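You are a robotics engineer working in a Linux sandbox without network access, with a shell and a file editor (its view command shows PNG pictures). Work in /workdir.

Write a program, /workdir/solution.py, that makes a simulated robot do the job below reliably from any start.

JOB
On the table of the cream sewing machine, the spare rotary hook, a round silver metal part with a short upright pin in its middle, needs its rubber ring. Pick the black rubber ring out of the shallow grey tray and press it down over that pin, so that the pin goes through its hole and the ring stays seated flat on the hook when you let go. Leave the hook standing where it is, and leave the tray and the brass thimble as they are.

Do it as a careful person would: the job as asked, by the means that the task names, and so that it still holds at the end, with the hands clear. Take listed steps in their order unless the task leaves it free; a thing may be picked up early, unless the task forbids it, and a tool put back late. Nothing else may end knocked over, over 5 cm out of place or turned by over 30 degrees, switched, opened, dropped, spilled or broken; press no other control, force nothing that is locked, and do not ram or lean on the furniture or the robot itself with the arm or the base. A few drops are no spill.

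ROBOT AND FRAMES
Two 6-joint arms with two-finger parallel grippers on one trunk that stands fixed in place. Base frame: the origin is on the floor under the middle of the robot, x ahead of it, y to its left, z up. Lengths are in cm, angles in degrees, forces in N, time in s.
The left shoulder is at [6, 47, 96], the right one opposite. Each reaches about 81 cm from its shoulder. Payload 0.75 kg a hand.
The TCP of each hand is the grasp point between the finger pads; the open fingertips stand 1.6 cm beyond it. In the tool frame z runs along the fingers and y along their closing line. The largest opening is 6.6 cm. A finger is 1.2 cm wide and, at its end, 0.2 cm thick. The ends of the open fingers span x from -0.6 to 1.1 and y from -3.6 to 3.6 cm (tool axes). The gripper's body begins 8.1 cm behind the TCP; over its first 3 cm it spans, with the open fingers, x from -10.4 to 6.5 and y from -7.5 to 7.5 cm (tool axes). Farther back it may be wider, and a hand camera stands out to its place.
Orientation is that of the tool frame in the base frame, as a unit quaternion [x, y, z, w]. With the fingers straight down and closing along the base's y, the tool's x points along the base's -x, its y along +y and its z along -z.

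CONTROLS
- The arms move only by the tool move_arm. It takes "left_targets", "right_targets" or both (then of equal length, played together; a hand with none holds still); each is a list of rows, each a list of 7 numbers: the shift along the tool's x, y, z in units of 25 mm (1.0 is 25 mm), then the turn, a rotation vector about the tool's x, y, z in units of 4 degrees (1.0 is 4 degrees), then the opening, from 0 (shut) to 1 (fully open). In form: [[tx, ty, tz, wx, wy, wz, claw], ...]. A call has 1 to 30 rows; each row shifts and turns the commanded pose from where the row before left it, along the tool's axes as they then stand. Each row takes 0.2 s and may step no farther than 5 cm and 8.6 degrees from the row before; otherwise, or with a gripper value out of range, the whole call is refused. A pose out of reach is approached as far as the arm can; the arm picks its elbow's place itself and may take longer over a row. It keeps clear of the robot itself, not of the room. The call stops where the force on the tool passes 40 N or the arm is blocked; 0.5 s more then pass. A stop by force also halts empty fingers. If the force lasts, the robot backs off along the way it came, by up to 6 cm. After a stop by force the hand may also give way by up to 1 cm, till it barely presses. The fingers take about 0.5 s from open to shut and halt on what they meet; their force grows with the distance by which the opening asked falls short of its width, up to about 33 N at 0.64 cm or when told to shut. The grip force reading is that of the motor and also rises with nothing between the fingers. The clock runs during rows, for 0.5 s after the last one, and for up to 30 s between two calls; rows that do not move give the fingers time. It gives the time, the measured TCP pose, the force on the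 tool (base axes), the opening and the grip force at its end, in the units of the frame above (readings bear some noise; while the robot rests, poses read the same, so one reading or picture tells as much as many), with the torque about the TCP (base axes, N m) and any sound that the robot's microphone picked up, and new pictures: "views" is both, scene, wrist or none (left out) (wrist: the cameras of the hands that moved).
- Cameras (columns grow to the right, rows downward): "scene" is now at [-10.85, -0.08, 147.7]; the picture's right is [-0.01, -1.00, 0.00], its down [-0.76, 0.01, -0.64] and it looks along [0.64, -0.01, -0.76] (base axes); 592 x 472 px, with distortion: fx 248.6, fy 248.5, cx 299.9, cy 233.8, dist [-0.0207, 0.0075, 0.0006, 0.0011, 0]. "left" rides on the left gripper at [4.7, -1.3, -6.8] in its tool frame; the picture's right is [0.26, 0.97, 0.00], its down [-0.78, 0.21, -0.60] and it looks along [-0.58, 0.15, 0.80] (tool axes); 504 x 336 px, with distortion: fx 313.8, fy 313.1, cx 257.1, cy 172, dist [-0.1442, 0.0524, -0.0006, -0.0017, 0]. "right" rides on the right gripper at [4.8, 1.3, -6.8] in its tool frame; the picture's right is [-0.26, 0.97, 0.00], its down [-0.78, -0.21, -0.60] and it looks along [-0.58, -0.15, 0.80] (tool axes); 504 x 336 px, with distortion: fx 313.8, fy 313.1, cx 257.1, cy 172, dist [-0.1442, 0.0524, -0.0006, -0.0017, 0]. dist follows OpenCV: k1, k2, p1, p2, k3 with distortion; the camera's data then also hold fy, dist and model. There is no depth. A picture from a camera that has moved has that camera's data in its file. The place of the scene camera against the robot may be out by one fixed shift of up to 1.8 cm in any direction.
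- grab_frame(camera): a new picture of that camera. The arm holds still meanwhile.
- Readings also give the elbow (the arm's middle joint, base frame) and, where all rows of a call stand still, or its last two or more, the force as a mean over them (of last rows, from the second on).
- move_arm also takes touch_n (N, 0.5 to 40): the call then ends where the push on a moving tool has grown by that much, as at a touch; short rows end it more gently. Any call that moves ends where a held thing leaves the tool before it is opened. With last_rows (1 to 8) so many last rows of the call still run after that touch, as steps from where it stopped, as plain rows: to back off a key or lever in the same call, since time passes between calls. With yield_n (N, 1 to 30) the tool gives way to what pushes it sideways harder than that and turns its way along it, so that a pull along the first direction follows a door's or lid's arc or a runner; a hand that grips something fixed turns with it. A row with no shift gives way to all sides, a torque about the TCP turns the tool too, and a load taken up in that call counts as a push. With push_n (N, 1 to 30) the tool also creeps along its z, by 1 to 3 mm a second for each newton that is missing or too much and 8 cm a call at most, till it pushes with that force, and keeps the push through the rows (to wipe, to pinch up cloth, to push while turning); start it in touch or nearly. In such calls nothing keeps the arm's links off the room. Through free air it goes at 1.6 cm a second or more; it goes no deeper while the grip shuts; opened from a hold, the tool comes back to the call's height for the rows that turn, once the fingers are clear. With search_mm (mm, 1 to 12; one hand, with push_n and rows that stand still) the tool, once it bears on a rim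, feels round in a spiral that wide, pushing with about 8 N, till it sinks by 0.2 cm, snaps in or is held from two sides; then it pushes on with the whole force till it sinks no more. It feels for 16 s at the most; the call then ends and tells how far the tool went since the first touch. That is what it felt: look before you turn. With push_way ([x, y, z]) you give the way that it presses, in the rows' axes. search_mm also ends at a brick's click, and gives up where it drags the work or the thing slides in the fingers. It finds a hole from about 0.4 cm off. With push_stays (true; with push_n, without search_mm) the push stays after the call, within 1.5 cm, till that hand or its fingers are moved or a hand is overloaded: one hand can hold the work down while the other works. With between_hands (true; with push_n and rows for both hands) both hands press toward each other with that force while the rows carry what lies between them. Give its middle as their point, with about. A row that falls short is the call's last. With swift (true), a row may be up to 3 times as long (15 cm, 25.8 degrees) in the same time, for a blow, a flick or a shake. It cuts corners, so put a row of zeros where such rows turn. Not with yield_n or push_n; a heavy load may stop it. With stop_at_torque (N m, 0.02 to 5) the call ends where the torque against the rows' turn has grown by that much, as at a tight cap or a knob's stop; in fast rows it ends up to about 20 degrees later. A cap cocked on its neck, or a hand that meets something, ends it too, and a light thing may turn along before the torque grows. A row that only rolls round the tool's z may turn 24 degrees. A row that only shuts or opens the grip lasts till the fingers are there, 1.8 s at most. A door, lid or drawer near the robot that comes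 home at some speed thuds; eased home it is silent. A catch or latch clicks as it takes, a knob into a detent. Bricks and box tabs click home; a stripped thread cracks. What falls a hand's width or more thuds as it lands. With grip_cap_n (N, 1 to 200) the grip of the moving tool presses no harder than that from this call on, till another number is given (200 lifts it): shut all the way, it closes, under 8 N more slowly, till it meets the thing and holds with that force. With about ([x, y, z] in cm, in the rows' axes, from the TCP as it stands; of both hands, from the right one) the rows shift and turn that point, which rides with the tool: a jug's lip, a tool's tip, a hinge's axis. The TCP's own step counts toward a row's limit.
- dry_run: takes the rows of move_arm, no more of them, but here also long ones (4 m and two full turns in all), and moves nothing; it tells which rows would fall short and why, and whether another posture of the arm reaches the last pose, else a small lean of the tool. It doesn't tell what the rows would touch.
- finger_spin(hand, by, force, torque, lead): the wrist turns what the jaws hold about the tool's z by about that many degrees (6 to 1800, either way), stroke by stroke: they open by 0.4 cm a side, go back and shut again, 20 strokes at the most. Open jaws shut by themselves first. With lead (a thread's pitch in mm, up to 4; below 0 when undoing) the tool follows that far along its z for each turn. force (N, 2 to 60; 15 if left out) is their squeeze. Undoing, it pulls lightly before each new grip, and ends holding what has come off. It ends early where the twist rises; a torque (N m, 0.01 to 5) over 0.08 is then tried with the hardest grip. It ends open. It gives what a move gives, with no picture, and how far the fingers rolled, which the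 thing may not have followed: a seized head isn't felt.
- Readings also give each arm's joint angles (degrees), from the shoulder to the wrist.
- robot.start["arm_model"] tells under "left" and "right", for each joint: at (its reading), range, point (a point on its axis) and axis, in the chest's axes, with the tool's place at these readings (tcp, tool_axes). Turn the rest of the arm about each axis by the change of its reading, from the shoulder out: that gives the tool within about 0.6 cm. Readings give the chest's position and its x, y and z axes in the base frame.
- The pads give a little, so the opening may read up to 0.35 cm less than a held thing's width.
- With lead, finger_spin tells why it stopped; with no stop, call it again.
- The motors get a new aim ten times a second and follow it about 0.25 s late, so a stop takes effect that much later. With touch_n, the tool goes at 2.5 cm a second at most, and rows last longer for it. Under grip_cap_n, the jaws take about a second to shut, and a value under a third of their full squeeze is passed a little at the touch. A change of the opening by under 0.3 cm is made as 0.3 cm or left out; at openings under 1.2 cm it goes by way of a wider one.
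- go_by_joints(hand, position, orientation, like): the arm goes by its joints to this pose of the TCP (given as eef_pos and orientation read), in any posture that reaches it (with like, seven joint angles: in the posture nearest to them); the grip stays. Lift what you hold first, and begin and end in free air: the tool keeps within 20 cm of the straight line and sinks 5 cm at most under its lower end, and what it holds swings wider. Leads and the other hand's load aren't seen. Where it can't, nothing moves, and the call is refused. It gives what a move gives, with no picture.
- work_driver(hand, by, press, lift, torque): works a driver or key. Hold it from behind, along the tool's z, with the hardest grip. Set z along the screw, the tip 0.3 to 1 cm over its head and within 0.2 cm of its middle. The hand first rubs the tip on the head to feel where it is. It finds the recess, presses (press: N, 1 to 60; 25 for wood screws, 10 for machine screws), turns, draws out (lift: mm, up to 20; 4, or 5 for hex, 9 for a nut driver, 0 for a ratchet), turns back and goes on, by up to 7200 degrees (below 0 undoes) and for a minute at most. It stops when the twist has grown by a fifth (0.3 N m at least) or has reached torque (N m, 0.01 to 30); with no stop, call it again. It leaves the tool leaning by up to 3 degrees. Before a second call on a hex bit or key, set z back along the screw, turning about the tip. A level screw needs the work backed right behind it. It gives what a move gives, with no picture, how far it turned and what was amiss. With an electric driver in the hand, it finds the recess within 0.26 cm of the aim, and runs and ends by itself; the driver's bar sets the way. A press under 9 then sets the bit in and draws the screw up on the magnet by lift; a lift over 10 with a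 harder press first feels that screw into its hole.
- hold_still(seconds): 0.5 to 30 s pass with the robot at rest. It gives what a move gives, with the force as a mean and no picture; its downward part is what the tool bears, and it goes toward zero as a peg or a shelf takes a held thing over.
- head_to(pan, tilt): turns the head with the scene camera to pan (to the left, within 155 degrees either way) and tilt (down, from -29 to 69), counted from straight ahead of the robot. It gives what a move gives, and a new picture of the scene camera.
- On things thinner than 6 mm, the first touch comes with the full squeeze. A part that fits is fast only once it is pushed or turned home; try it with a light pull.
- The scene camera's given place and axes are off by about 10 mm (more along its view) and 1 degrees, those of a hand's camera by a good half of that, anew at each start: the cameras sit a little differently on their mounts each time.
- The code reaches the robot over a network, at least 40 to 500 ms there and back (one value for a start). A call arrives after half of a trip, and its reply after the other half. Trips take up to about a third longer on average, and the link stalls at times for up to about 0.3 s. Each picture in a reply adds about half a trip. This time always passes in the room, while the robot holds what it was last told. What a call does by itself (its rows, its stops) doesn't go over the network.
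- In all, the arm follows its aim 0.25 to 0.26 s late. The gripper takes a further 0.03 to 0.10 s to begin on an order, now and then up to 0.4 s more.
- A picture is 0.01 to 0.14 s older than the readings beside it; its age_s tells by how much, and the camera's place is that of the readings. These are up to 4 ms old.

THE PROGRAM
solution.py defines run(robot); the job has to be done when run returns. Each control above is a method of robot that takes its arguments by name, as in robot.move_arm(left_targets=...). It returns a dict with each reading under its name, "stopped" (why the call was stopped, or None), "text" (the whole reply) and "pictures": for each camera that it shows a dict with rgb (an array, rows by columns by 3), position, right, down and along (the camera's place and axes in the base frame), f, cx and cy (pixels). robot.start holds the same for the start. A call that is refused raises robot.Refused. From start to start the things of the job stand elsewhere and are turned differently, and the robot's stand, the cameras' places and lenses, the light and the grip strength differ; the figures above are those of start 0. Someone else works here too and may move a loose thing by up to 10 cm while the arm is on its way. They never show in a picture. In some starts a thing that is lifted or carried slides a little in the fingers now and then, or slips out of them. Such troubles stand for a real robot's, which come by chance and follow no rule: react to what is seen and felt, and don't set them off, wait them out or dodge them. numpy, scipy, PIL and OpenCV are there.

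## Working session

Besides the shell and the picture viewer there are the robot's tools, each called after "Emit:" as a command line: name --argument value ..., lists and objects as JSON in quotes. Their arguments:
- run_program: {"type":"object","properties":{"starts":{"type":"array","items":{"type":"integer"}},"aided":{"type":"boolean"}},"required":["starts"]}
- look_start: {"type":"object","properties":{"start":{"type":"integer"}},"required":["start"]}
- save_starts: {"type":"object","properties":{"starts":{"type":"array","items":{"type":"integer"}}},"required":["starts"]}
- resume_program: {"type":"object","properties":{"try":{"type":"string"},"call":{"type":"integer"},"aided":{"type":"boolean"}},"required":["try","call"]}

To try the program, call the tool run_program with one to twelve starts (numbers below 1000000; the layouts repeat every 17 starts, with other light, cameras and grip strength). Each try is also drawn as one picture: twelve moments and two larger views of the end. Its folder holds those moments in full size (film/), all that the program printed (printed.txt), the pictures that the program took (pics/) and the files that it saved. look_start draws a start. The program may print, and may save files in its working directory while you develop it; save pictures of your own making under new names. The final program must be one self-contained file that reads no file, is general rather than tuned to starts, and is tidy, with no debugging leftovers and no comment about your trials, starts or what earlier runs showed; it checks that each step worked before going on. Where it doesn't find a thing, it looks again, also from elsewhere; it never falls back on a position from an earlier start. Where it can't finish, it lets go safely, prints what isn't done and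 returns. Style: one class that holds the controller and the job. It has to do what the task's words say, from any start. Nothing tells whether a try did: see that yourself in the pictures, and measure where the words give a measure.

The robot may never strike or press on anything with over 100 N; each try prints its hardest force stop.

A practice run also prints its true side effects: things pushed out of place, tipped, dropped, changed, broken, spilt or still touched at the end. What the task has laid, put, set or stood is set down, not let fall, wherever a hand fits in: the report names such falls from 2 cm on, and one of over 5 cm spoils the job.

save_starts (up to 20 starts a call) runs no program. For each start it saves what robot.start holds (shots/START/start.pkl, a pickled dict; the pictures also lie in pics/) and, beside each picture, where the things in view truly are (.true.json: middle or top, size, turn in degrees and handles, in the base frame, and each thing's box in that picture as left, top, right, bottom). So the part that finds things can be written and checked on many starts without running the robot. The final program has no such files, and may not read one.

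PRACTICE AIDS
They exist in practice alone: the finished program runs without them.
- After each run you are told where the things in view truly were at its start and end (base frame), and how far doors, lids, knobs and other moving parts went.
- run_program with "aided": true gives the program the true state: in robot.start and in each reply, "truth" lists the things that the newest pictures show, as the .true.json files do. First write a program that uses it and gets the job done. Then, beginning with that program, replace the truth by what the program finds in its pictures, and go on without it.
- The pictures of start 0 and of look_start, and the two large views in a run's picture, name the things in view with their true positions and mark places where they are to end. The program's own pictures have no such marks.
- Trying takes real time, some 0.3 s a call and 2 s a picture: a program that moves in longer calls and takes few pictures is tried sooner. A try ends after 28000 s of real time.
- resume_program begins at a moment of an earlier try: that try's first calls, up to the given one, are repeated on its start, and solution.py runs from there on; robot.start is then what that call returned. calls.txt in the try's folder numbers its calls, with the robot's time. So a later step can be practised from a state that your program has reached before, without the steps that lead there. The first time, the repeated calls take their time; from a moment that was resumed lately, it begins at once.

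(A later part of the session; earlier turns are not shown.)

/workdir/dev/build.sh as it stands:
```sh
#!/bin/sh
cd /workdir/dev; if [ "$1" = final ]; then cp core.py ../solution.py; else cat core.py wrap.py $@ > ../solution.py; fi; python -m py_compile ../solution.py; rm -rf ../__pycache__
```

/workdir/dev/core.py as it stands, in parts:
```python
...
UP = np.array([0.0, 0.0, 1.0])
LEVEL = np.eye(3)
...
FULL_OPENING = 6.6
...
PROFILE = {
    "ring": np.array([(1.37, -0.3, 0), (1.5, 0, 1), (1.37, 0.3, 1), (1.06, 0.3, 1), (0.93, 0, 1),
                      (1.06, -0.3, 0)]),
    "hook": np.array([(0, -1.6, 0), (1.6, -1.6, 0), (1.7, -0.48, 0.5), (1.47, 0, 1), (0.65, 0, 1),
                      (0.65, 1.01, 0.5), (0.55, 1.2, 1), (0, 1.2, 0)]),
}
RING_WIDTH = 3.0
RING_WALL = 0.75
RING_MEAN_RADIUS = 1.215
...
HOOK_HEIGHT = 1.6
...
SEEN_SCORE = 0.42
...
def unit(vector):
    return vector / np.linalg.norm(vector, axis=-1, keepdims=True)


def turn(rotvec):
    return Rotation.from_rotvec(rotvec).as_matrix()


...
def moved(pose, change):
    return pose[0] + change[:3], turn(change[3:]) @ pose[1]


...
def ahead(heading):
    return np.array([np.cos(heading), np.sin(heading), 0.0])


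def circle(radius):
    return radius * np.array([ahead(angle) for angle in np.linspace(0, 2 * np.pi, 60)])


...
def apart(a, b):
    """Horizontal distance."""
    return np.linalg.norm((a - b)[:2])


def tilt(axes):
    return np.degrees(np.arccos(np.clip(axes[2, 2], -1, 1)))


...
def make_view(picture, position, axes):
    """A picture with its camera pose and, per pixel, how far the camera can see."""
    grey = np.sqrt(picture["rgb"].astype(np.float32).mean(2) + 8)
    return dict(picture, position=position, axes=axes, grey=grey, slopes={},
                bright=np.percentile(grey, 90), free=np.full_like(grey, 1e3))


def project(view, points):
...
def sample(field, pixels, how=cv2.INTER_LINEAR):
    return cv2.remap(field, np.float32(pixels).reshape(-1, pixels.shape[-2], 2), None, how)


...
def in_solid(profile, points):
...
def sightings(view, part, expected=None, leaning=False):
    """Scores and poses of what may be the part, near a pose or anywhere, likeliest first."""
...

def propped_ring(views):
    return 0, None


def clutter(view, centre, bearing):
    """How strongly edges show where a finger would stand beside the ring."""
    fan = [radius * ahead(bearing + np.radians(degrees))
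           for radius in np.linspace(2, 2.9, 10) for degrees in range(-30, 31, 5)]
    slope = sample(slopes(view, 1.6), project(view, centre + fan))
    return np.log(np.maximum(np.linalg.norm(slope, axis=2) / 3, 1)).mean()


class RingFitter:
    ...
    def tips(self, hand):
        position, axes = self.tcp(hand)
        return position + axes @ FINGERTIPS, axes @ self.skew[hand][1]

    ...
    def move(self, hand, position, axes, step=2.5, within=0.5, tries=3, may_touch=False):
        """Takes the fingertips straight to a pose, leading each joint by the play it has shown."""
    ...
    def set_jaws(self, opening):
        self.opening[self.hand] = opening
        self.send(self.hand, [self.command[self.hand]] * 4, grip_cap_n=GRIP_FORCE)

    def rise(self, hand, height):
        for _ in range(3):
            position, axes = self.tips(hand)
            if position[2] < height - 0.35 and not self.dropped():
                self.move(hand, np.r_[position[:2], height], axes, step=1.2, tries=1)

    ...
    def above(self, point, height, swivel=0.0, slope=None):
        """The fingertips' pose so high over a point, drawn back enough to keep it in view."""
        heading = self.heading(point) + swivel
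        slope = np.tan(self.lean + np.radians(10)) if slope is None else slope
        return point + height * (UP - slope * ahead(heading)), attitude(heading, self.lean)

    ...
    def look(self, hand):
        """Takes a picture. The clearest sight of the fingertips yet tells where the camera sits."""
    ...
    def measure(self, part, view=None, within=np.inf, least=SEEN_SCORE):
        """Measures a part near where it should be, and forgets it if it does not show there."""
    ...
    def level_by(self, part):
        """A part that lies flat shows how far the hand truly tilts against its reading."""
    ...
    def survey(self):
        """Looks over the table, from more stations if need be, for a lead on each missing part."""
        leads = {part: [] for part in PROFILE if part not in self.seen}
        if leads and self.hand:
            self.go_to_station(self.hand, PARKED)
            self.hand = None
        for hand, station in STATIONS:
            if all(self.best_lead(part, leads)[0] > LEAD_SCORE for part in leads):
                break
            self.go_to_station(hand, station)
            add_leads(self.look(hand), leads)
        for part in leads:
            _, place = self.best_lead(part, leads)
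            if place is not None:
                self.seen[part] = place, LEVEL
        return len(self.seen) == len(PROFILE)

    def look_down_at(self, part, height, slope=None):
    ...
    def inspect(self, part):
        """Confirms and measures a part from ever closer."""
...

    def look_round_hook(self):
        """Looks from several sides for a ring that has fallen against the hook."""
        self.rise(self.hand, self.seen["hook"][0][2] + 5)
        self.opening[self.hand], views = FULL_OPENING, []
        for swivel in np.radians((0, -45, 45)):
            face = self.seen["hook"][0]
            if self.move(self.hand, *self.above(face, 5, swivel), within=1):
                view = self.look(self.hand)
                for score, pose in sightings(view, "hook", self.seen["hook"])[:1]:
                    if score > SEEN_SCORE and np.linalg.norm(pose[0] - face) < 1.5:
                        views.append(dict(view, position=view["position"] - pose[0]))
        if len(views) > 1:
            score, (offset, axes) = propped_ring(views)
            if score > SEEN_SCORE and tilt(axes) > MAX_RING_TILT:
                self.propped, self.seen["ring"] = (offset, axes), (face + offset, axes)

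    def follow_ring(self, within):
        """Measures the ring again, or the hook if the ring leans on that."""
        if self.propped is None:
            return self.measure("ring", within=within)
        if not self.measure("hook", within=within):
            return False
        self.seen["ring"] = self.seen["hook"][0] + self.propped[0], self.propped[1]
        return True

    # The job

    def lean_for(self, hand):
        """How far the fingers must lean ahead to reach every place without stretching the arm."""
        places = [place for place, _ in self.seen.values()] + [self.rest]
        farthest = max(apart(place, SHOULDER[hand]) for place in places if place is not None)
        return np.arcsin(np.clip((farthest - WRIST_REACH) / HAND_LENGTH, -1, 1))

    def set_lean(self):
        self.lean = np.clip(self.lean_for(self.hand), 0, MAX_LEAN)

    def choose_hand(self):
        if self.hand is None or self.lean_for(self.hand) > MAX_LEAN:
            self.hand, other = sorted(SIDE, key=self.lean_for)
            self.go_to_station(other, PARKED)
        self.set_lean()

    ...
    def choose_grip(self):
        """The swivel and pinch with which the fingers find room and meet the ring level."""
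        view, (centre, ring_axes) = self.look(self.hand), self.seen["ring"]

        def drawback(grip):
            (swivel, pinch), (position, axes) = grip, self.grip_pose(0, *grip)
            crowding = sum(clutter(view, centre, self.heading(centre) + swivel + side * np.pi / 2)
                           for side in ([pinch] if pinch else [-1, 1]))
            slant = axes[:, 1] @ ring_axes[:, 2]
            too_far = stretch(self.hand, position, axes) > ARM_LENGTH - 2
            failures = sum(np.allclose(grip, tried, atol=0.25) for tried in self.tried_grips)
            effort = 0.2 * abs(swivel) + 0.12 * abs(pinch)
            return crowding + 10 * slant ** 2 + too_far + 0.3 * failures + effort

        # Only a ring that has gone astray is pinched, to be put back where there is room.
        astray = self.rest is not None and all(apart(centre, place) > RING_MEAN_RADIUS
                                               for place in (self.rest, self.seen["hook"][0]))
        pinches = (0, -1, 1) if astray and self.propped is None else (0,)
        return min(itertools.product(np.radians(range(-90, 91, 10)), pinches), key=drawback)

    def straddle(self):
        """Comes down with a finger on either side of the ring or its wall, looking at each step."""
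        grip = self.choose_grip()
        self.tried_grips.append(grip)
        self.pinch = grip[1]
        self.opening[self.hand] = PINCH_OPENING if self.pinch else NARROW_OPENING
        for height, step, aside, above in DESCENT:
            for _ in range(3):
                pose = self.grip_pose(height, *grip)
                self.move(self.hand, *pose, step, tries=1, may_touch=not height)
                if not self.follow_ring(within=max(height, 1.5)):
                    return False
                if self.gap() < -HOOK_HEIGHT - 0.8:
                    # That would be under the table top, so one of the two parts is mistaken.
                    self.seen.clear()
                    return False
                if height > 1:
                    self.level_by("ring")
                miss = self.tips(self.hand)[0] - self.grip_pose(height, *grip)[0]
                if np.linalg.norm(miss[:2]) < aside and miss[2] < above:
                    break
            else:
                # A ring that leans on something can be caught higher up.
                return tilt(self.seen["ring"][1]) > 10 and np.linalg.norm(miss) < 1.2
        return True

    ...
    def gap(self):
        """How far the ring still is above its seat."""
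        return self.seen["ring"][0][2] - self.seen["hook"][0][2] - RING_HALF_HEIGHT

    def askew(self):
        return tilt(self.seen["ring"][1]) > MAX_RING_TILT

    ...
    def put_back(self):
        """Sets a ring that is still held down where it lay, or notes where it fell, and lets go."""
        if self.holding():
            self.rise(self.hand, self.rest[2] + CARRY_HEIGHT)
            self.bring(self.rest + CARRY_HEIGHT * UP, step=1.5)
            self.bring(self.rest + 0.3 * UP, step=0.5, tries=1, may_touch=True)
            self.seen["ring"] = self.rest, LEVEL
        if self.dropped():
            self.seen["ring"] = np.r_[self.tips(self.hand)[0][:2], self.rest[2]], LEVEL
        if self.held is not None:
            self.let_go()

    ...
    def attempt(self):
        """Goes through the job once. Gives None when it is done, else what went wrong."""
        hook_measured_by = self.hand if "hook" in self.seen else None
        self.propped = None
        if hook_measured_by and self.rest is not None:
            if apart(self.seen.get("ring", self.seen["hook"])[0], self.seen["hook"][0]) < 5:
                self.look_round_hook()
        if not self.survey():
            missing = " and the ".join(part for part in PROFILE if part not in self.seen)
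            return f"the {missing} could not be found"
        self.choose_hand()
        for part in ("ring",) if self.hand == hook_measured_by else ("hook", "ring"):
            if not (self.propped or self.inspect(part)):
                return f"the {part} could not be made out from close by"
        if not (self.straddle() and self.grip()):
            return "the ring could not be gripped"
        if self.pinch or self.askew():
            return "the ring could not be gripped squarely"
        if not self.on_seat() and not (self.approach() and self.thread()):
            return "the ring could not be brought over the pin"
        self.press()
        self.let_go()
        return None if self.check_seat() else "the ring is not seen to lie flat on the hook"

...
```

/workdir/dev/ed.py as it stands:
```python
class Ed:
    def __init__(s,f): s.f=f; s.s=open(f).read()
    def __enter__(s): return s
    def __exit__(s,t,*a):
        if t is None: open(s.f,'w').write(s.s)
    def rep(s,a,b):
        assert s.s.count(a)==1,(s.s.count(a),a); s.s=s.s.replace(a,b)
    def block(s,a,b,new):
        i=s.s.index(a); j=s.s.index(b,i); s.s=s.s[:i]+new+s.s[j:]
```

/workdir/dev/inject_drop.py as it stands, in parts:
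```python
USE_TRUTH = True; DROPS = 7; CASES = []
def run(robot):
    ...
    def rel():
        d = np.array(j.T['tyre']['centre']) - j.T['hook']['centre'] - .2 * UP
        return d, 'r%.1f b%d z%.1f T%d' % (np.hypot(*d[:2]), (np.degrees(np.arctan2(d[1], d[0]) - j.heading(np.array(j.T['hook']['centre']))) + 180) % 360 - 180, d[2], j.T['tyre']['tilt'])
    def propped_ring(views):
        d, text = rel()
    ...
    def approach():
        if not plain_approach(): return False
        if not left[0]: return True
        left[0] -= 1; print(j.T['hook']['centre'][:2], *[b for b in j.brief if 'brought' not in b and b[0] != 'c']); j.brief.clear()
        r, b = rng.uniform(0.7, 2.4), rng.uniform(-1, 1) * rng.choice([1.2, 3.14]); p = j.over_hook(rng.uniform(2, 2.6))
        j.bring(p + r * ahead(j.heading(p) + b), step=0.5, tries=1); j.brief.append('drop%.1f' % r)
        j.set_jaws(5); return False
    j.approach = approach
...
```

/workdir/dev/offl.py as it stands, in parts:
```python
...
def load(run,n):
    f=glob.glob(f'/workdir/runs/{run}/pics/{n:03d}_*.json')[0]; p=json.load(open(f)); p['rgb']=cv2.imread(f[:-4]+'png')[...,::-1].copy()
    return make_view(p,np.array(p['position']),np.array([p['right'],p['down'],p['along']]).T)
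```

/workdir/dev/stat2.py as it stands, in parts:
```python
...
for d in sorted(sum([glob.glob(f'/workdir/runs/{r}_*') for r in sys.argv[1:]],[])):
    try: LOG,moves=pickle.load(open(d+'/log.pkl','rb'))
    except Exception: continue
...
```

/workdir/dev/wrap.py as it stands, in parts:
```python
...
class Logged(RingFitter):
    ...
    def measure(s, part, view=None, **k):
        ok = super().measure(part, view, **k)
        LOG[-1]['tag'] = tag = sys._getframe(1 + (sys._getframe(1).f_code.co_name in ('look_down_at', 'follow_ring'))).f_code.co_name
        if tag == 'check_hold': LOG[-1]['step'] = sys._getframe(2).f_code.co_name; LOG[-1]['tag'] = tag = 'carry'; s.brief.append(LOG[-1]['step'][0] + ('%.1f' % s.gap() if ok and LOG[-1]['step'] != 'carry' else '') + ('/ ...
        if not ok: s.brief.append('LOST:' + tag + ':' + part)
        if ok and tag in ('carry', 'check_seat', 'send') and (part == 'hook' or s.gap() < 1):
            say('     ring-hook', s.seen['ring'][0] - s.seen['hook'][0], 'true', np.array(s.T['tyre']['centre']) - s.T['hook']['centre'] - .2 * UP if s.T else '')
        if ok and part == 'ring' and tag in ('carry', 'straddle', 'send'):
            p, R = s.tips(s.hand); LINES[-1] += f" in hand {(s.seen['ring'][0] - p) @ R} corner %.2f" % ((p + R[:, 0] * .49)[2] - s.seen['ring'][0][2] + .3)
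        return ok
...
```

View /workdir/runs/042_start302/film.png

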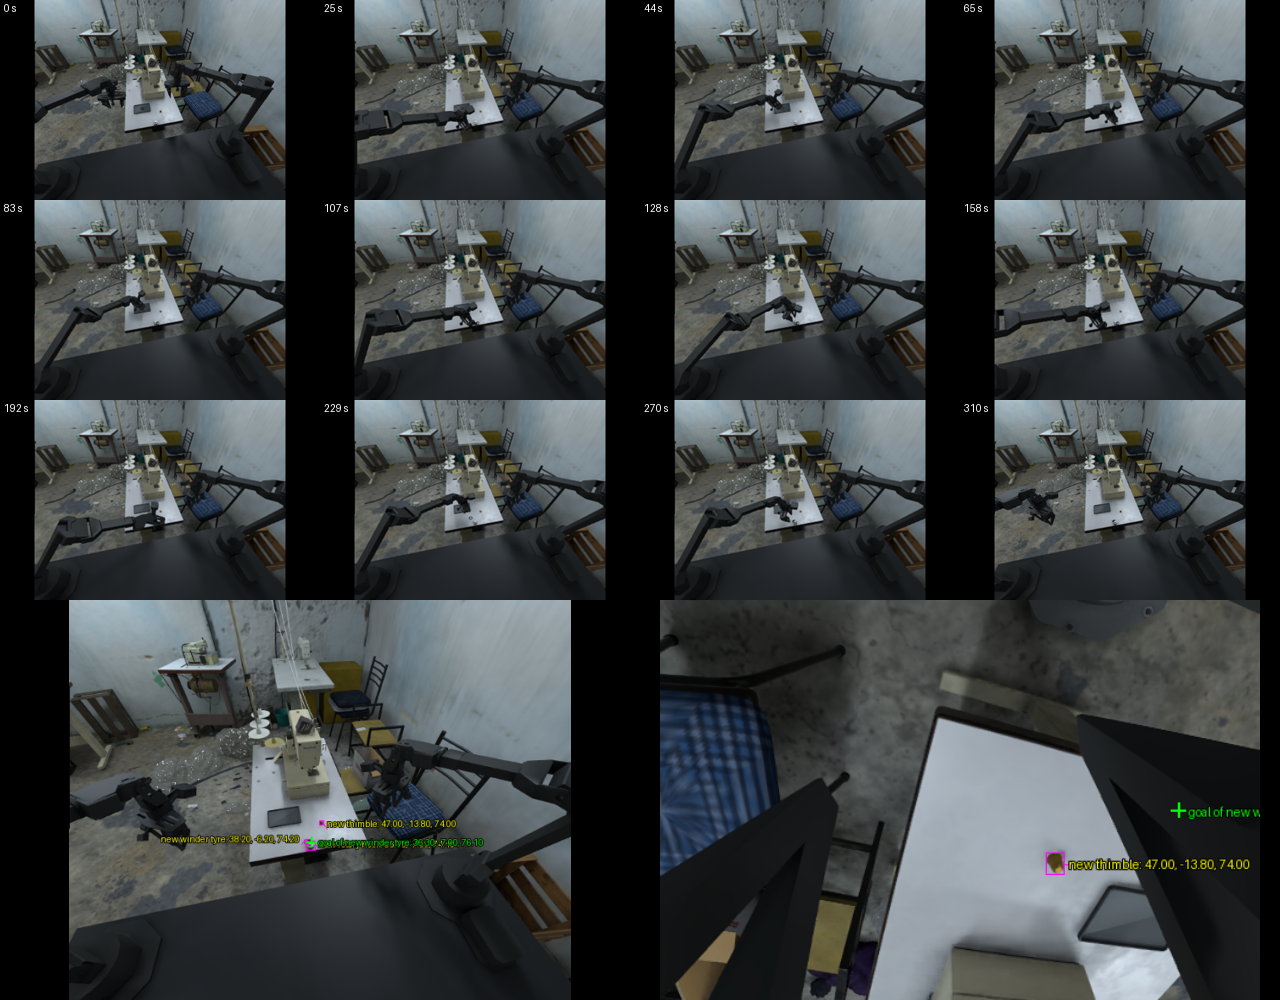

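```bash
cd /workdir/dev && cat > prop1.py <<'EOF'
import pickle, glob, numpy as np, cv2
from core import *
np.set_printoptions(precision=2, suppress=True, linewidth=220)
ims=[]
for d in sorted(glob.glob('/workdir/runs/042_*')):
    for c in pickle.load(open(d+'/cases.pkl','rb')):
        row=[]
        for v in c['views']:
            u=project(v,np.zeros(3)).astype(int)
            im=cv2.copyMakeBorder(v['rgb'][...,::-1],100,100,100,100,0)[u[1]+10:u[1]+190,u[0]:u[0]+200].copy(); row.append(im)
        while len(row)<3: row.append(0*row[0])
        im=np.hstack(row); cv2.putText(im,c['text'],(3,14),0,.5,(0,0,255),1); ims.append(im)
    LOG,_=pickle.load(open(d+'/log.pkl','rb'))
    out=[]; ref=None
    for e in LOG:
        fh=[f for f in e['fits'] if f[0]=='hook' and f[1] is not None]
        if not fh: continue
        f=fh[0]
        if e['tag'] in('inspect','carry'):
            if f[2]: ref=f[2][0][1][0]
            if out: print(d[-3:],*out); out=[]
        else: out.append(e['tag'][0]+('%.2f/%.1f'%(f[2][0][0],np.linalg.norm(f[2][0][1][0]-ref)) if f[2] else '-'))
    if out: print(d[-3:],*out)
while len(ims)%3: ims.append(0*ims[0])
cv2.imwrite('ma.png',np.vstack([np.hstack(ims[i:i+3]) for i in range(0,len(ims),3)]))
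EOF
python3 prop1.py
```

```text
302 a0.61/0.4 a0.71/1.4 a0.55/1.5 s0.74/1.3 s0.75/1.3 s0.74/1.3 s0.75/1.3 a0.60/0.5 a0.68/1.4 a0.55/1.5 a0.55/0.3 a0.62/1.4 a0.53/1.4 s0.66/1.2 s0.70/0.9 s0.68/0.8 s0.70/0.7 s0.65/0.7 s0.66/0.7 a0.61/0.9 a0.55/1.1 a0.74/1.7
405 a0.74/0.1 a0.72/0.3 a0.75/0.3 s0.78/0.2 s0.74/0.1 s0.75/0.2 s0.76/0.1
405 a0.72/0.1 a0.58/0.3 a0.65/0.3 s0.82/0.3 s0.83/0.2 s0.79/0.3 s0.76/0.2
405 a0.79/0.1 a0.77/0.3 a0.74/0.2 a0.75/0.2 a0.75/0.3 a0.74/0.2
405 a0.80/0.1 a0.74/0.3 a0.74/0.2 s0.81/0.1 s0.82/0.1 s0.84/0.1 s0.76/0.1
405 a0.74/0.1 a0.69/0.3 a0.72/0.2 s0.78/0.1 s0.76/0.2 s0.73/0.1 s0.68/0.1
405 a0.64/0.2 a0.68/0.3 a0.67/0.2 s0.58/0.3 s0.52/0.3 s0.48/0.2 s0.51/0.2
405 a0.56/0.1 a0.48/0.3 a0.52/0.2 s0.59/0.2 s0.71/0.2 s0.61/0.3 s0.66/0.2
406 a0.73/0.2 a0.73/0.4 a0.64/1.9 s0.86/0.5 s0.88/0.4 s0.85/0.3 s0.85/0.3 s0.86/0.3
406 a0.77/0.5 a0.79/0.5 a0.70/0.6 s0.84/0.3 s0.85/0.3 s0.84/0.2 s0.86/0.2
406 a0.84/0.4 a0.77/0.6 a0.76/0.7 s0.84/0.4 s0.82/0.2 s0.77/0.2 s0.77/0.1
406 a0.84/0.3 a0.85/0.5 a0.78/0.7
406 a0.86/0.3 a0.85/0.5 a0.80/0.7
406 a0.81/0.2 a0.80/0.5 a0.68/0.6 s0.80/0.4 s0.84/0.3 s0.78/0.2 s0.80/0.3 s0.77/0.3 s0.80/0.3
406 a0.84/0.3 a0.87/0.5 a0.87/0.6
409 a0.64/0.2 a0.72/0.2 a0.67/0.5 s0.71/0.8 s0.65/0.8 s0.56/0.6 s0.60/0.5 s0.60/0.5
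409 a0.71/0.3 a0.78/0.3 a0.72/0.5
409 a0.69/0.5 a0.66/0.3 a0.66/0.6 s0.64/0.7 s0.63/0.4 s0.63/0.4 s0.57/0.4
409 a0.73/0.4 a0.65/0.3 a0.68/0.7 s0.63/0.4 s0.67/0.1 s0.59/0.3 s0.59/0.1 s0.56/0.1
409 a0.75/0.4 a0.81/0.2 a0.72/0.5
409 a0.68/0.4 a0.70/0.3 a0.66/0.6 s0.67/0.4 s0.67/0.3 s0.65/0.2 s0.66/0.1 a0.79/0.5 a0.81/0.4 a0.75/0.6
409 a0.68/0.4 a0.65/0.3 a0.61/0.7 s0.64/0.6 s0.69/0.6 s0.65/0.6 s0.66/0.5
```

View /workdir/dev/ma.png

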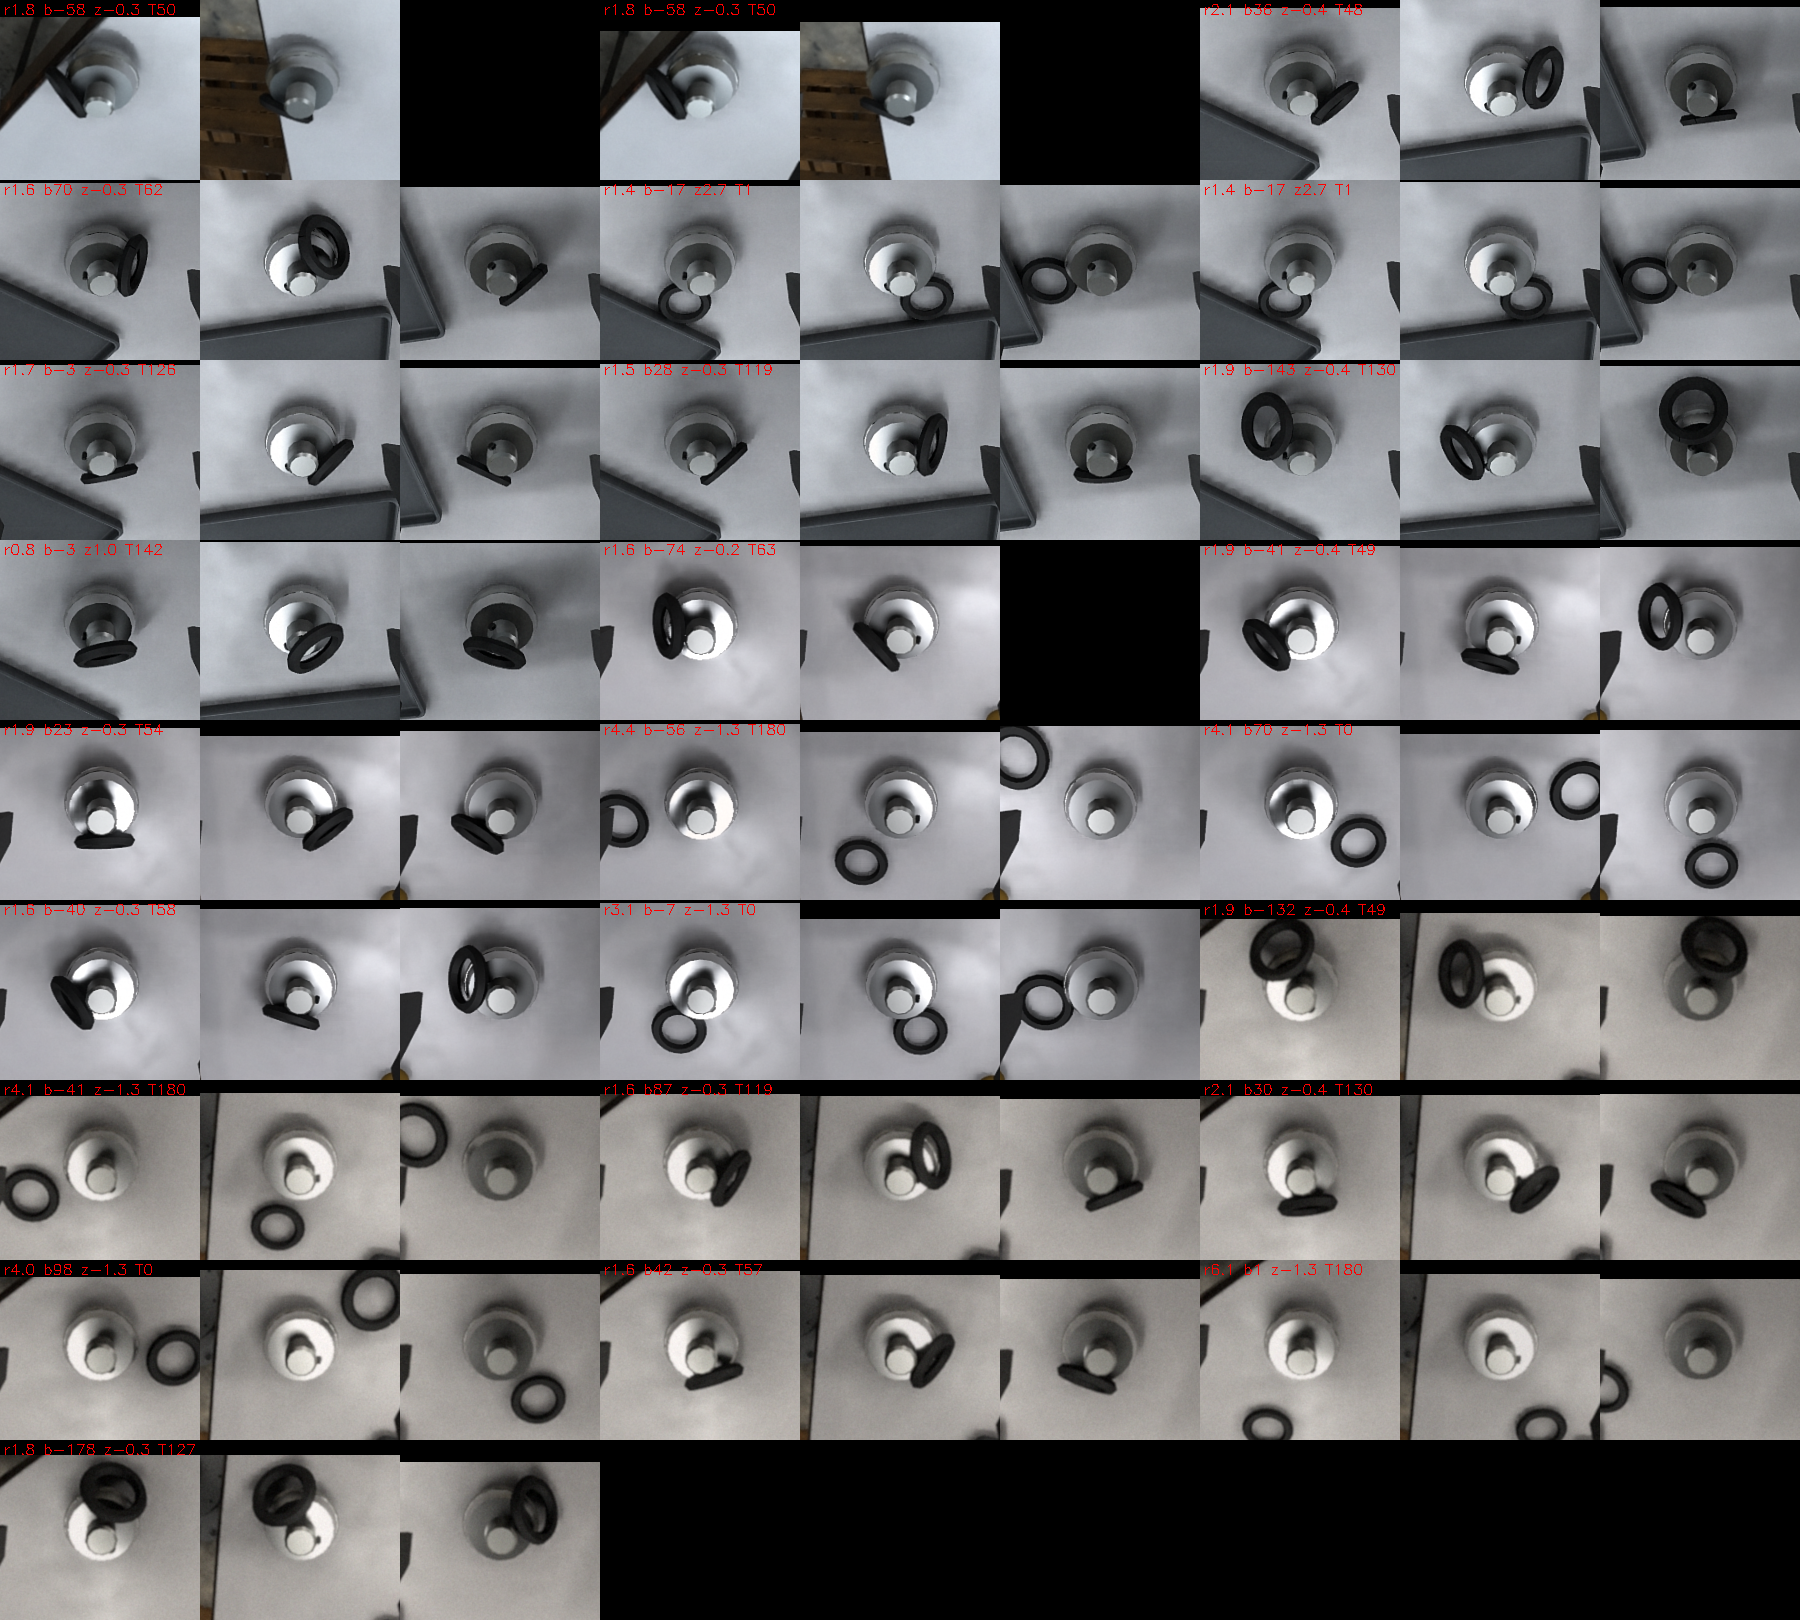

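```bash
cd /workdir/dev && python3 - <<'EOF'
from ed import Ed
with Ed('core.py') as e:
    e.rep('''def propped_ring(views):
    return 0, None
''','''def blackness(view, poses):
    """How much of a ring would lie on black in each pose, seen with the hook at the origin."""
    black = cv2.GaussianBlur(np.clip(7 - 12 * view["grey"] / view["bright"], -1, 1), (0, 0), 3)
    loop = circle(RING_MEAN_RADIUS)[::3]
    points = np.array([place + loop @ axes.T for place, axes in poses])
    rays = points + np.linspace(0, 3.5, 8)[:, None, None, None] * unit(view["position"] - points)
    blocked = in_solid(PROFILE["hook"][:, :2], rays)
    shown = sample(black * (view["free"] > 0), project(view, points)) * ~blocked.any(0)
    return (shown - blocked[0]).mean(1)


def ring_by_hook(views):
    """Score and pose of a ring at the hook, judged by its shadow figure, since it may be edge-on."""
    random = np.random.default_rng(0)
    poses = [(radius * ahead(bearing) + height * UP, turn(ahead(bearing + np.pi / 2) * slant))
             for radius, height, slant in RESTS for bearing in np.radians(range(0, 360, 10))]
    for spread in (0.2, 0.15, 0.1, 0.05, 0):
        scores = np.mean([blackness(view, poses) for view in views], 0)
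        poses = [moved(poses[k], random.normal(0, spread, 6))
                 for k in np.argsort(-scores)[:10] for _ in range(30)]
    return scores.max(), poses[0]
''')
    e.rep("propped_ring(views)\n","ring_by_hook(views)\n")
    e.rep('''RING_WIDTH = 3.0
''','''# How a ring comes to rest on, against or beside the hook: radius, height and slant in radians.
RESTS = ((0, 0.3, 0), (0.8, 1, 0.65), (1.6, -0.3, 1.05), (2.1, -0.4, 0.8), (3.2, -1.3, 0),
         (3.8, -1.3, 0), (4.4, -1.3, 0))
RING_WIDTH = 3.0
''')
EOF
sed -i 's/propped_ring/ring_by_hook/g' inject_drop.py
cat > prop2.py <<'EOF'
import pickle, glob, sys, time, numpy as np, cv2
from core import *
np.set_printoptions(precision=2, suppress=True, linewidth=220)
for d in sorted(sum([glob.glob(f'/workdir/runs/{r}_*') for r in sys.argv[1:]],[])):
    for c in pickle.load(open(d+'/cases.pkl','rb')):
        vs=[dict(make_view(v,v['position'],v['axes']),free=np.float32(v['free'])) for v in c['views']]
        t=time.time(); s,(o,a)=ring_by_hook(vs); t=time.time()-t
        g=[np.median(sample(v['grey'],project(v,o+circle(1.215)@a.T)))/v['bright'] for v in vs]
        print(d[-3:],c['text'].ljust(24),'s%.2f'%s,'e%.2f'%np.linalg.norm(o-c['d']),'T%.0f'%tilt(a),'yaw%4.0f'%((np.degrees(np.arctan2(a[1,2],a[0,2])-np.arctan2(o[1],o[0]))+180)%360-180),np.array(g),'%.1fs'%t)
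EOF
python3 prop2.py 042; python3 - <<'EOF'
import pickle, glob, numpy as np
from core import *
np.set_printoptions(precision=2, suppress=True, linewidth=220)
G=[]
for d in sorted(glob.glob('/workdir/runs/0[2-4]*_*')):
    try: LOG,moves=pickle.load(open(d+'/log.pkl','rb'))
    except Exception: continue
    for e in LOG:
        fr=[f[2][0] for f in e['fits'] if f[0]=='ring' and f[2]]
        if e['tag'] in('check_seat','seated') and fr and fr[0][0]>.55:
            v=make_view(e['view'],e['view']['position'],e['view']['axes']); o,a=fr[0][1]
            G.append(np.median(sample(v['grey'],project(v,o+circle(1.215)@a.T)))/v['bright']); break
print(len(G),np.percentile(G,[0,5,25,50,75,95,100]))
EOF
```

```text
302 r1.8 b-58 z-0.3 T50      s0.99 e2.68 T52 yaw 123 [0.42 0.45] 0.1s
302 r1.8 b-58 z-0.3 T50      s1.00 e2.82 T55 yaw 107 [0.41 0.43] 0.1s
405 r2.1 b36 z-0.4 T48       s0.83 e0.17 T53 yaw  -1 [0.45 0.44 0.44] 0.1s
405 r1.6 b70 z-0.3 T62       s0.84 e0.16 T61 yaw   0 [0.42 0.41 0.34] 0.1s
405 r1.4 b-17 z2.7 T1        s0.66 e4.42 T3 yaw 142 [0.49 0.48 0.46] 0.1s
405 r1.4 b-17 z2.7 T1        s0.66 e4.56 T7 yaw 161 [0.48 0.48 0.44] 0.1s
405 r1.7 b-3 z-0.3 T126      s0.69 e0.22 T57 yaw  -1 [0.37 0.48 0.47] 0.1s
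405 r1.5 b28 z-0.3 T119      s0.73 e0.16 T59 yaw   2 [0.41 0.45 0.34] 0.1s
405 r1.9 b-143 z-0.4 T130    s0.93 e0.11 T49 yaw   2 [0.38 0.43 0.39] 0.1s
405 r0.8 b-3 z1.0 T142       s0.94 e0.15 T41 yaw   4 [0.45 0.45 0.42] 0.1s
406 r1.6 b-74 z-0.2 T63      s0.93 e0.31 T66 yaw  -5 [0.37 0.43] 0.1s
406 r1.9 b-41 z-0.4 T49      s0.84 e0.31 T51 yaw  -4 [0.41 0.43 0.4 ] 0.1s
406 r1.9 b23 z-0.3 T54       s0.92 e0.56 T65 yaw  -2 [0.48 0.45 0.48] 0.1s
406 r4.4 b-56 z-1.3 T180     s0.59 e0.60 T7 yaw -45 [0.49 0.48 0.48] 0.1s
406 r4.1 b70 z-1.3 T0        s0.65 e0.52 T2 yaw  88 [0.48 0.48 0.46] 0.1s
406 r1.6 b-40 z-0.3 T58      s0.88 e0.28 T62 yaw  -6 [0.36 0.46 0.39] 0.1s
406 r3.1 b-7 z-1.3 T0        s0.51 e0.28 T6 yaw -78 [0.5  0.5  0.42] 0.1s
409 r1.9 b-132 z-0.4 T49     s0.96 e0.26 T55 yaw   1 [0.34 0.36 0.32] 0.1s
409 r4.1 b-41 z-1.3 T180     s0.71 e0.62 T2 yaw  -5 [0.47 0.49 0.42] 0.1s
409 r1.6 b87 z-0.3 T119      s0.82 e0.21 T60 yaw  -0 [0.44 0.46 0.42] 0.1s
409 r2.1 b30 z-0.4 T130      s0.94 e0.42 T62 yaw  -1 [0.44 0.46 0.41] 0.1s
409 r4.0 b98 z-1.3 T0        s0.80 e0.85 T4 yaw 138 [0.44 0.46 0.41] 0.1s
409 r1.6 b42 z-0.3 T57       s0.91 e0.46 T66 yaw  -2 [0.46 0.45 0.48] 0.1s
409 r6.1 b1 z-1.3 T180       s0.35 e10.43 T35 yaw  98 [0.   0.47 0.  ] 0.1s
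409 r1.8 b-178 z-0.3 T127    s0.97 e0.25 T63 yaw   4 [0.38 0.39 0.36] 0.1s
51 [0.39 0.43 0.45 0.46 0.49 0.52 0.53]
```

```bash
cd /workdir/dev && python3 - <<'EOF'
from ed import Ed
with Ed('core.py') as e:
    e.block('def blackness(view, poses):','def clutter(','''def blackness(view, poses):
    """For each pose, how much of a ring would lie on a black band. The hook is at the origin."""
    black = np.clip(7 - 12 * view["grey"] / view["bright"], -1, 1)
    bands = cv2.GaussianBlur(black, (0, 0), 3) - cv2.GaussianBlur(black, (0, 0), 15)
    points = np.array([place + circle(RING_MEAN_RADIUS)[::3] @ axes.T for place, axes in poses])
    rays = points + np.linspace(0, 3.5, 8)[:, None, None, None] * unit(view["position"] - points)
    shown = ~in_solid(PROFILE["hook"][:, :2], rays).any(0)
    return (sample(bands * (view["free"] > 0), project(view, points)) * shown).mean(1)


def ring_by_hook(views):
    """Score and pose of a ring at the hook, judged by its silhouette, as it may show edge-on."""
    poses = [(radius * ahead(bearing) + height * UP, turn(ahead(bearing + np.pi / 2) * slant))
             for radius, height, slant in RESTS for bearing in np.radians(range(0, 360, 5))]
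    scores = np.mean([blackness(view, poses) for view in views], 0)
    return scores.max(), poses[scores.argmax()]


''')
    e.block('RESTS = (','RING_WIDTH = 3.0','''RESTS = ((0, 0.3, 0), (0.5, 0.9, 0.5), (0.8, 1, 0.65), (1.55, -0.25, 1.08), (1.75, -0.3, 0.95),
         (2, -0.4, 0.85), (2.5, -0.6, 0.6), (3.2, -1.3, 0), (3.7, -1.3, 0), (4.2, -1.3, 0))
''')
EOF
python3 prop2.py 042
```

```text
302 r1.8 b-58 z-0.3 T50      s0.46 e0.37 T49 yaw   0 [0.46 0.54] 0.2s
302 r1.8 b-58 z-0.3 T50      s0.55 e0.16 T54 yaw   0 [0.4  0.44] 0.2s
405 r2.1 b36 z-0.4 T48       s1.04 e0.20 T49 yaw   0 [0.42 0.44 0.44] 0.3s
405 r1.6 b70 z-0.3 T62       s0.93 e0.16 T62 yaw   0 [0.41 0.42 0.35] 0.3s
405 r1.4 b-17 z2.7 T1        s0.78 e4.44 T0 yaw -20 [0.44 0.48 0.39] 0.3s
405 r1.4 b-17 z2.7 T1        s0.77 e4.44 T0 yaw -20 [0.44 0.47 0.41] 0.3s
405 r1.7 b-3 z-0.3 T126      s1.04 e0.05 T54 yaw   0 [0.4  0.48 0.48] 0.3s
405 r1.5 b28 z-0.3 T119      s0.94 e0.21 T62 yaw   0 [0.33 0.44 0.35] 0.4s
405 r1.9 b-143 z-0.4 T130    s0.92 e0.20 T49 yaw   0 [0.38 0.43 0.39] 0.3s
405 r0.8 b-3 z1.0 T142       s0.92 e0.07 T37 yaw  -0 [0.45 0.47 0.43] 0.4s
406 r1.6 b-74 z-0.2 T63      s1.00 e0.28 T62 yaw  -0 [0.38 0.41] 0.2s
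406 r1.9 b-41 z-0.4 T49      s0.95 e0.28 T49 yaw   0 [0.4  0.45 0.4 ] 0.4s
406 r1.9 b23 z-0.3 T54       s1.12 e0.41 T62 yaw   0 [0.47 0.45 0.46] 0.4s
406 r4.4 b-56 z-1.3 T180     s0.65 e0.28 T0 yaw 120 [0.5  0.46 0.53] 0.4s
406 r4.1 b70 z-1.3 T0        s0.88 e0.49 T0 yaw  -5 [0.45 0.53 0.4 ] 0.4s
406 r1.6 b-40 z-0.3 T58      s1.05 e0.28 T62 yaw   0 [0.37 0.47 0.38] 0.4s
406 r3.1 b-7 z-1.3 T0        s0.81 e0.15 T0 yaw  70 [0.53 0.51 0.52] 0.4s
409 r1.9 b-132 z-0.4 T49     s0.71 e0.16 T49 yaw   0 [0.35 0.37 0.31] 0.3s
409 r4.1 b-41 z-1.3 T180     s0.81 e0.79 T0 yaw 105 [0.42 0.5  0.43] 0.3s
409 r1.6 b87 z-0.3 T119      s1.00 e0.14 T62 yaw   0 [0.44 0.46 0.46] 0.3s
409 r2.1 b30 z-0.4 T130      s1.05 e0.40 T54 yaw   0 [0.41 0.44 0.4 ] 0.3s
409 r4.0 b98 z-1.3 T0        s0.92 e0.42 T0 yaw -40 [0.37 0.51 0.42] 0.4s
409 r1.6 b42 z-0.3 T57       s1.15 e0.28 T62 yaw   0 [0.46 0.45 0.47] 0.3s
409 r6.1 b1 z-1.3 T180       s0.11 e2.37 T0 yaw  50 [0.98 0.95 0.92] 0.3s
409 r1.8 b-178 z-0.3 T127    s0.77 e0.10 T54 yaw   0 [0.37 0.41 0.37] 0.3s
```

```bash
cd /workdir/dev && python3 - <<'EOF'
from ed import Ed
with Ed('core.py') as e:
    e.block('    def look_round_hook(self):','    # The job','''    def look_round_hook(self):
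        """Looks from several sides for a ring that has fallen on, against or beside the hook."""
        face, views = self.seen["hook"][0], []
        self.rise(self.hand, face[2] + 5)
        self.opening[self.hand] = FULL_OPENING
        for swivel in np.radians((-40, 40, 0)):
            if self.move(self.hand, *self.above(face, 5, swivel), within=1):
                view = self.look(self.hand)
                for score, (place, _) in sightings(view, "hook", self.seen["hook"])[:1]:
                    if score > SEEN_SCORE:
                        views.append(dict(view, position=view["position"] - place))
        if len(views) > 1:
            score, (offset, axes) = ring_by_hook(views)
            if score > SEEN_SCORE:
                self.seen["ring"] = face + offset, axes
                if self.askew():
                    # Taking it a little far out keeps the pads off the hook.
                    self.propped = offset * [1.13, 1.13, 1], axes

    def find_ring(self):
        """Makes the ring out from close by: where a lead points, or else at the hook."""
        if "ring" in self.seen:
            clear = self.rest is None or apart(self.seen["ring"][0], self.seen["hook"][0]) > 5
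            if clear and self.inspect("ring"):
                return True
        self.look_round_hook()
        return self.propped is not None or ("ring" in self.seen and self.inspect("ring"))

    def follow_ring(self, height):
        """Measures the ring from so high above. One that leans on the hook is placed by that."""
        part = "hook" if self.propped else "ring"
        if not self.measure(part, within=max(height, 1.5)):
            return False
        if height > 1:
            self.level_by(part)
        if self.propped:
            self.seen["ring"] = self.seen["hook"][0] + self.propped[0], self.propped[1]
        if self.gap() < -HOOK_HEIGHT - 0.8:
            # That would be under the table top, so one of the two parts is mistaken.
            self.seen.clear()
        return bool(self.seen)

''')
    e.block('                if not self.follow_ring(within','                miss = self.tips','''                if not self.follow_ring(height):
                    return False
''')
    e.rep("if astray and self.propped is None else","if astray and not self.propped else")
    e.rep('''                self.seen[part] = place, LEVEL
        return len(self.seen) == len(PROFILE)
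''','''                self.seen[part] = place, LEVEL
''')
    e.block('        hook_measured_by = self.hand if','        if not (self.straddle()','''        hook_measured_by = self.hand if "hook" in self.seen else None
        self.survey()
        if "hook" not in self.seen:
            return "the hook could not be found"
        self.choose_hand()
        if self.hand != hook_measured_by and not self.inspect("hook"):
            return "the hook could not be made out from close by"
        if not self.find_ring():
            return "the ring could not be found"
''')
    e.rep('''where it fell, and lets go."""
''','''where it fell, and lets go."""
        if self.propped:
            self.seen.pop("ring", None)
            self.propped = None
''')
with Ed('inject_drop.py') as e:
    e.rep('USE_TRUTH = True','USE_TRUTH = False')
    e.rep('j.set_jaws(5); return False','j.set_jaws(5); j.rise(j.hand, j.tips(j.hand)[0][2] + 1); j.set_jaws(0); return False')
    e.rep("j.T['tyre']['tilt'])\n    def ring","min(j.T['tyre']['tilt'], 180 - j.T['tyre']['tilt']))\n    def ring")
with Ed('wrap.py') as e:
    e.rep("('/T%d' % s.T['tyre']['tilt'] if s.T and s.T['tyre']['tilt'] > 4 else '')","('/T%d' % (90 - abs(90 - s.T['tyre']['tilt'])) if s.T and 4 < s.T['tyre']['tilt'] < 176 else '')")
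EOF
awk 'length>100{print FILENAME": "FNR}' core.py; ./build.sh inject_drop.py
```

```text
(no output)
```

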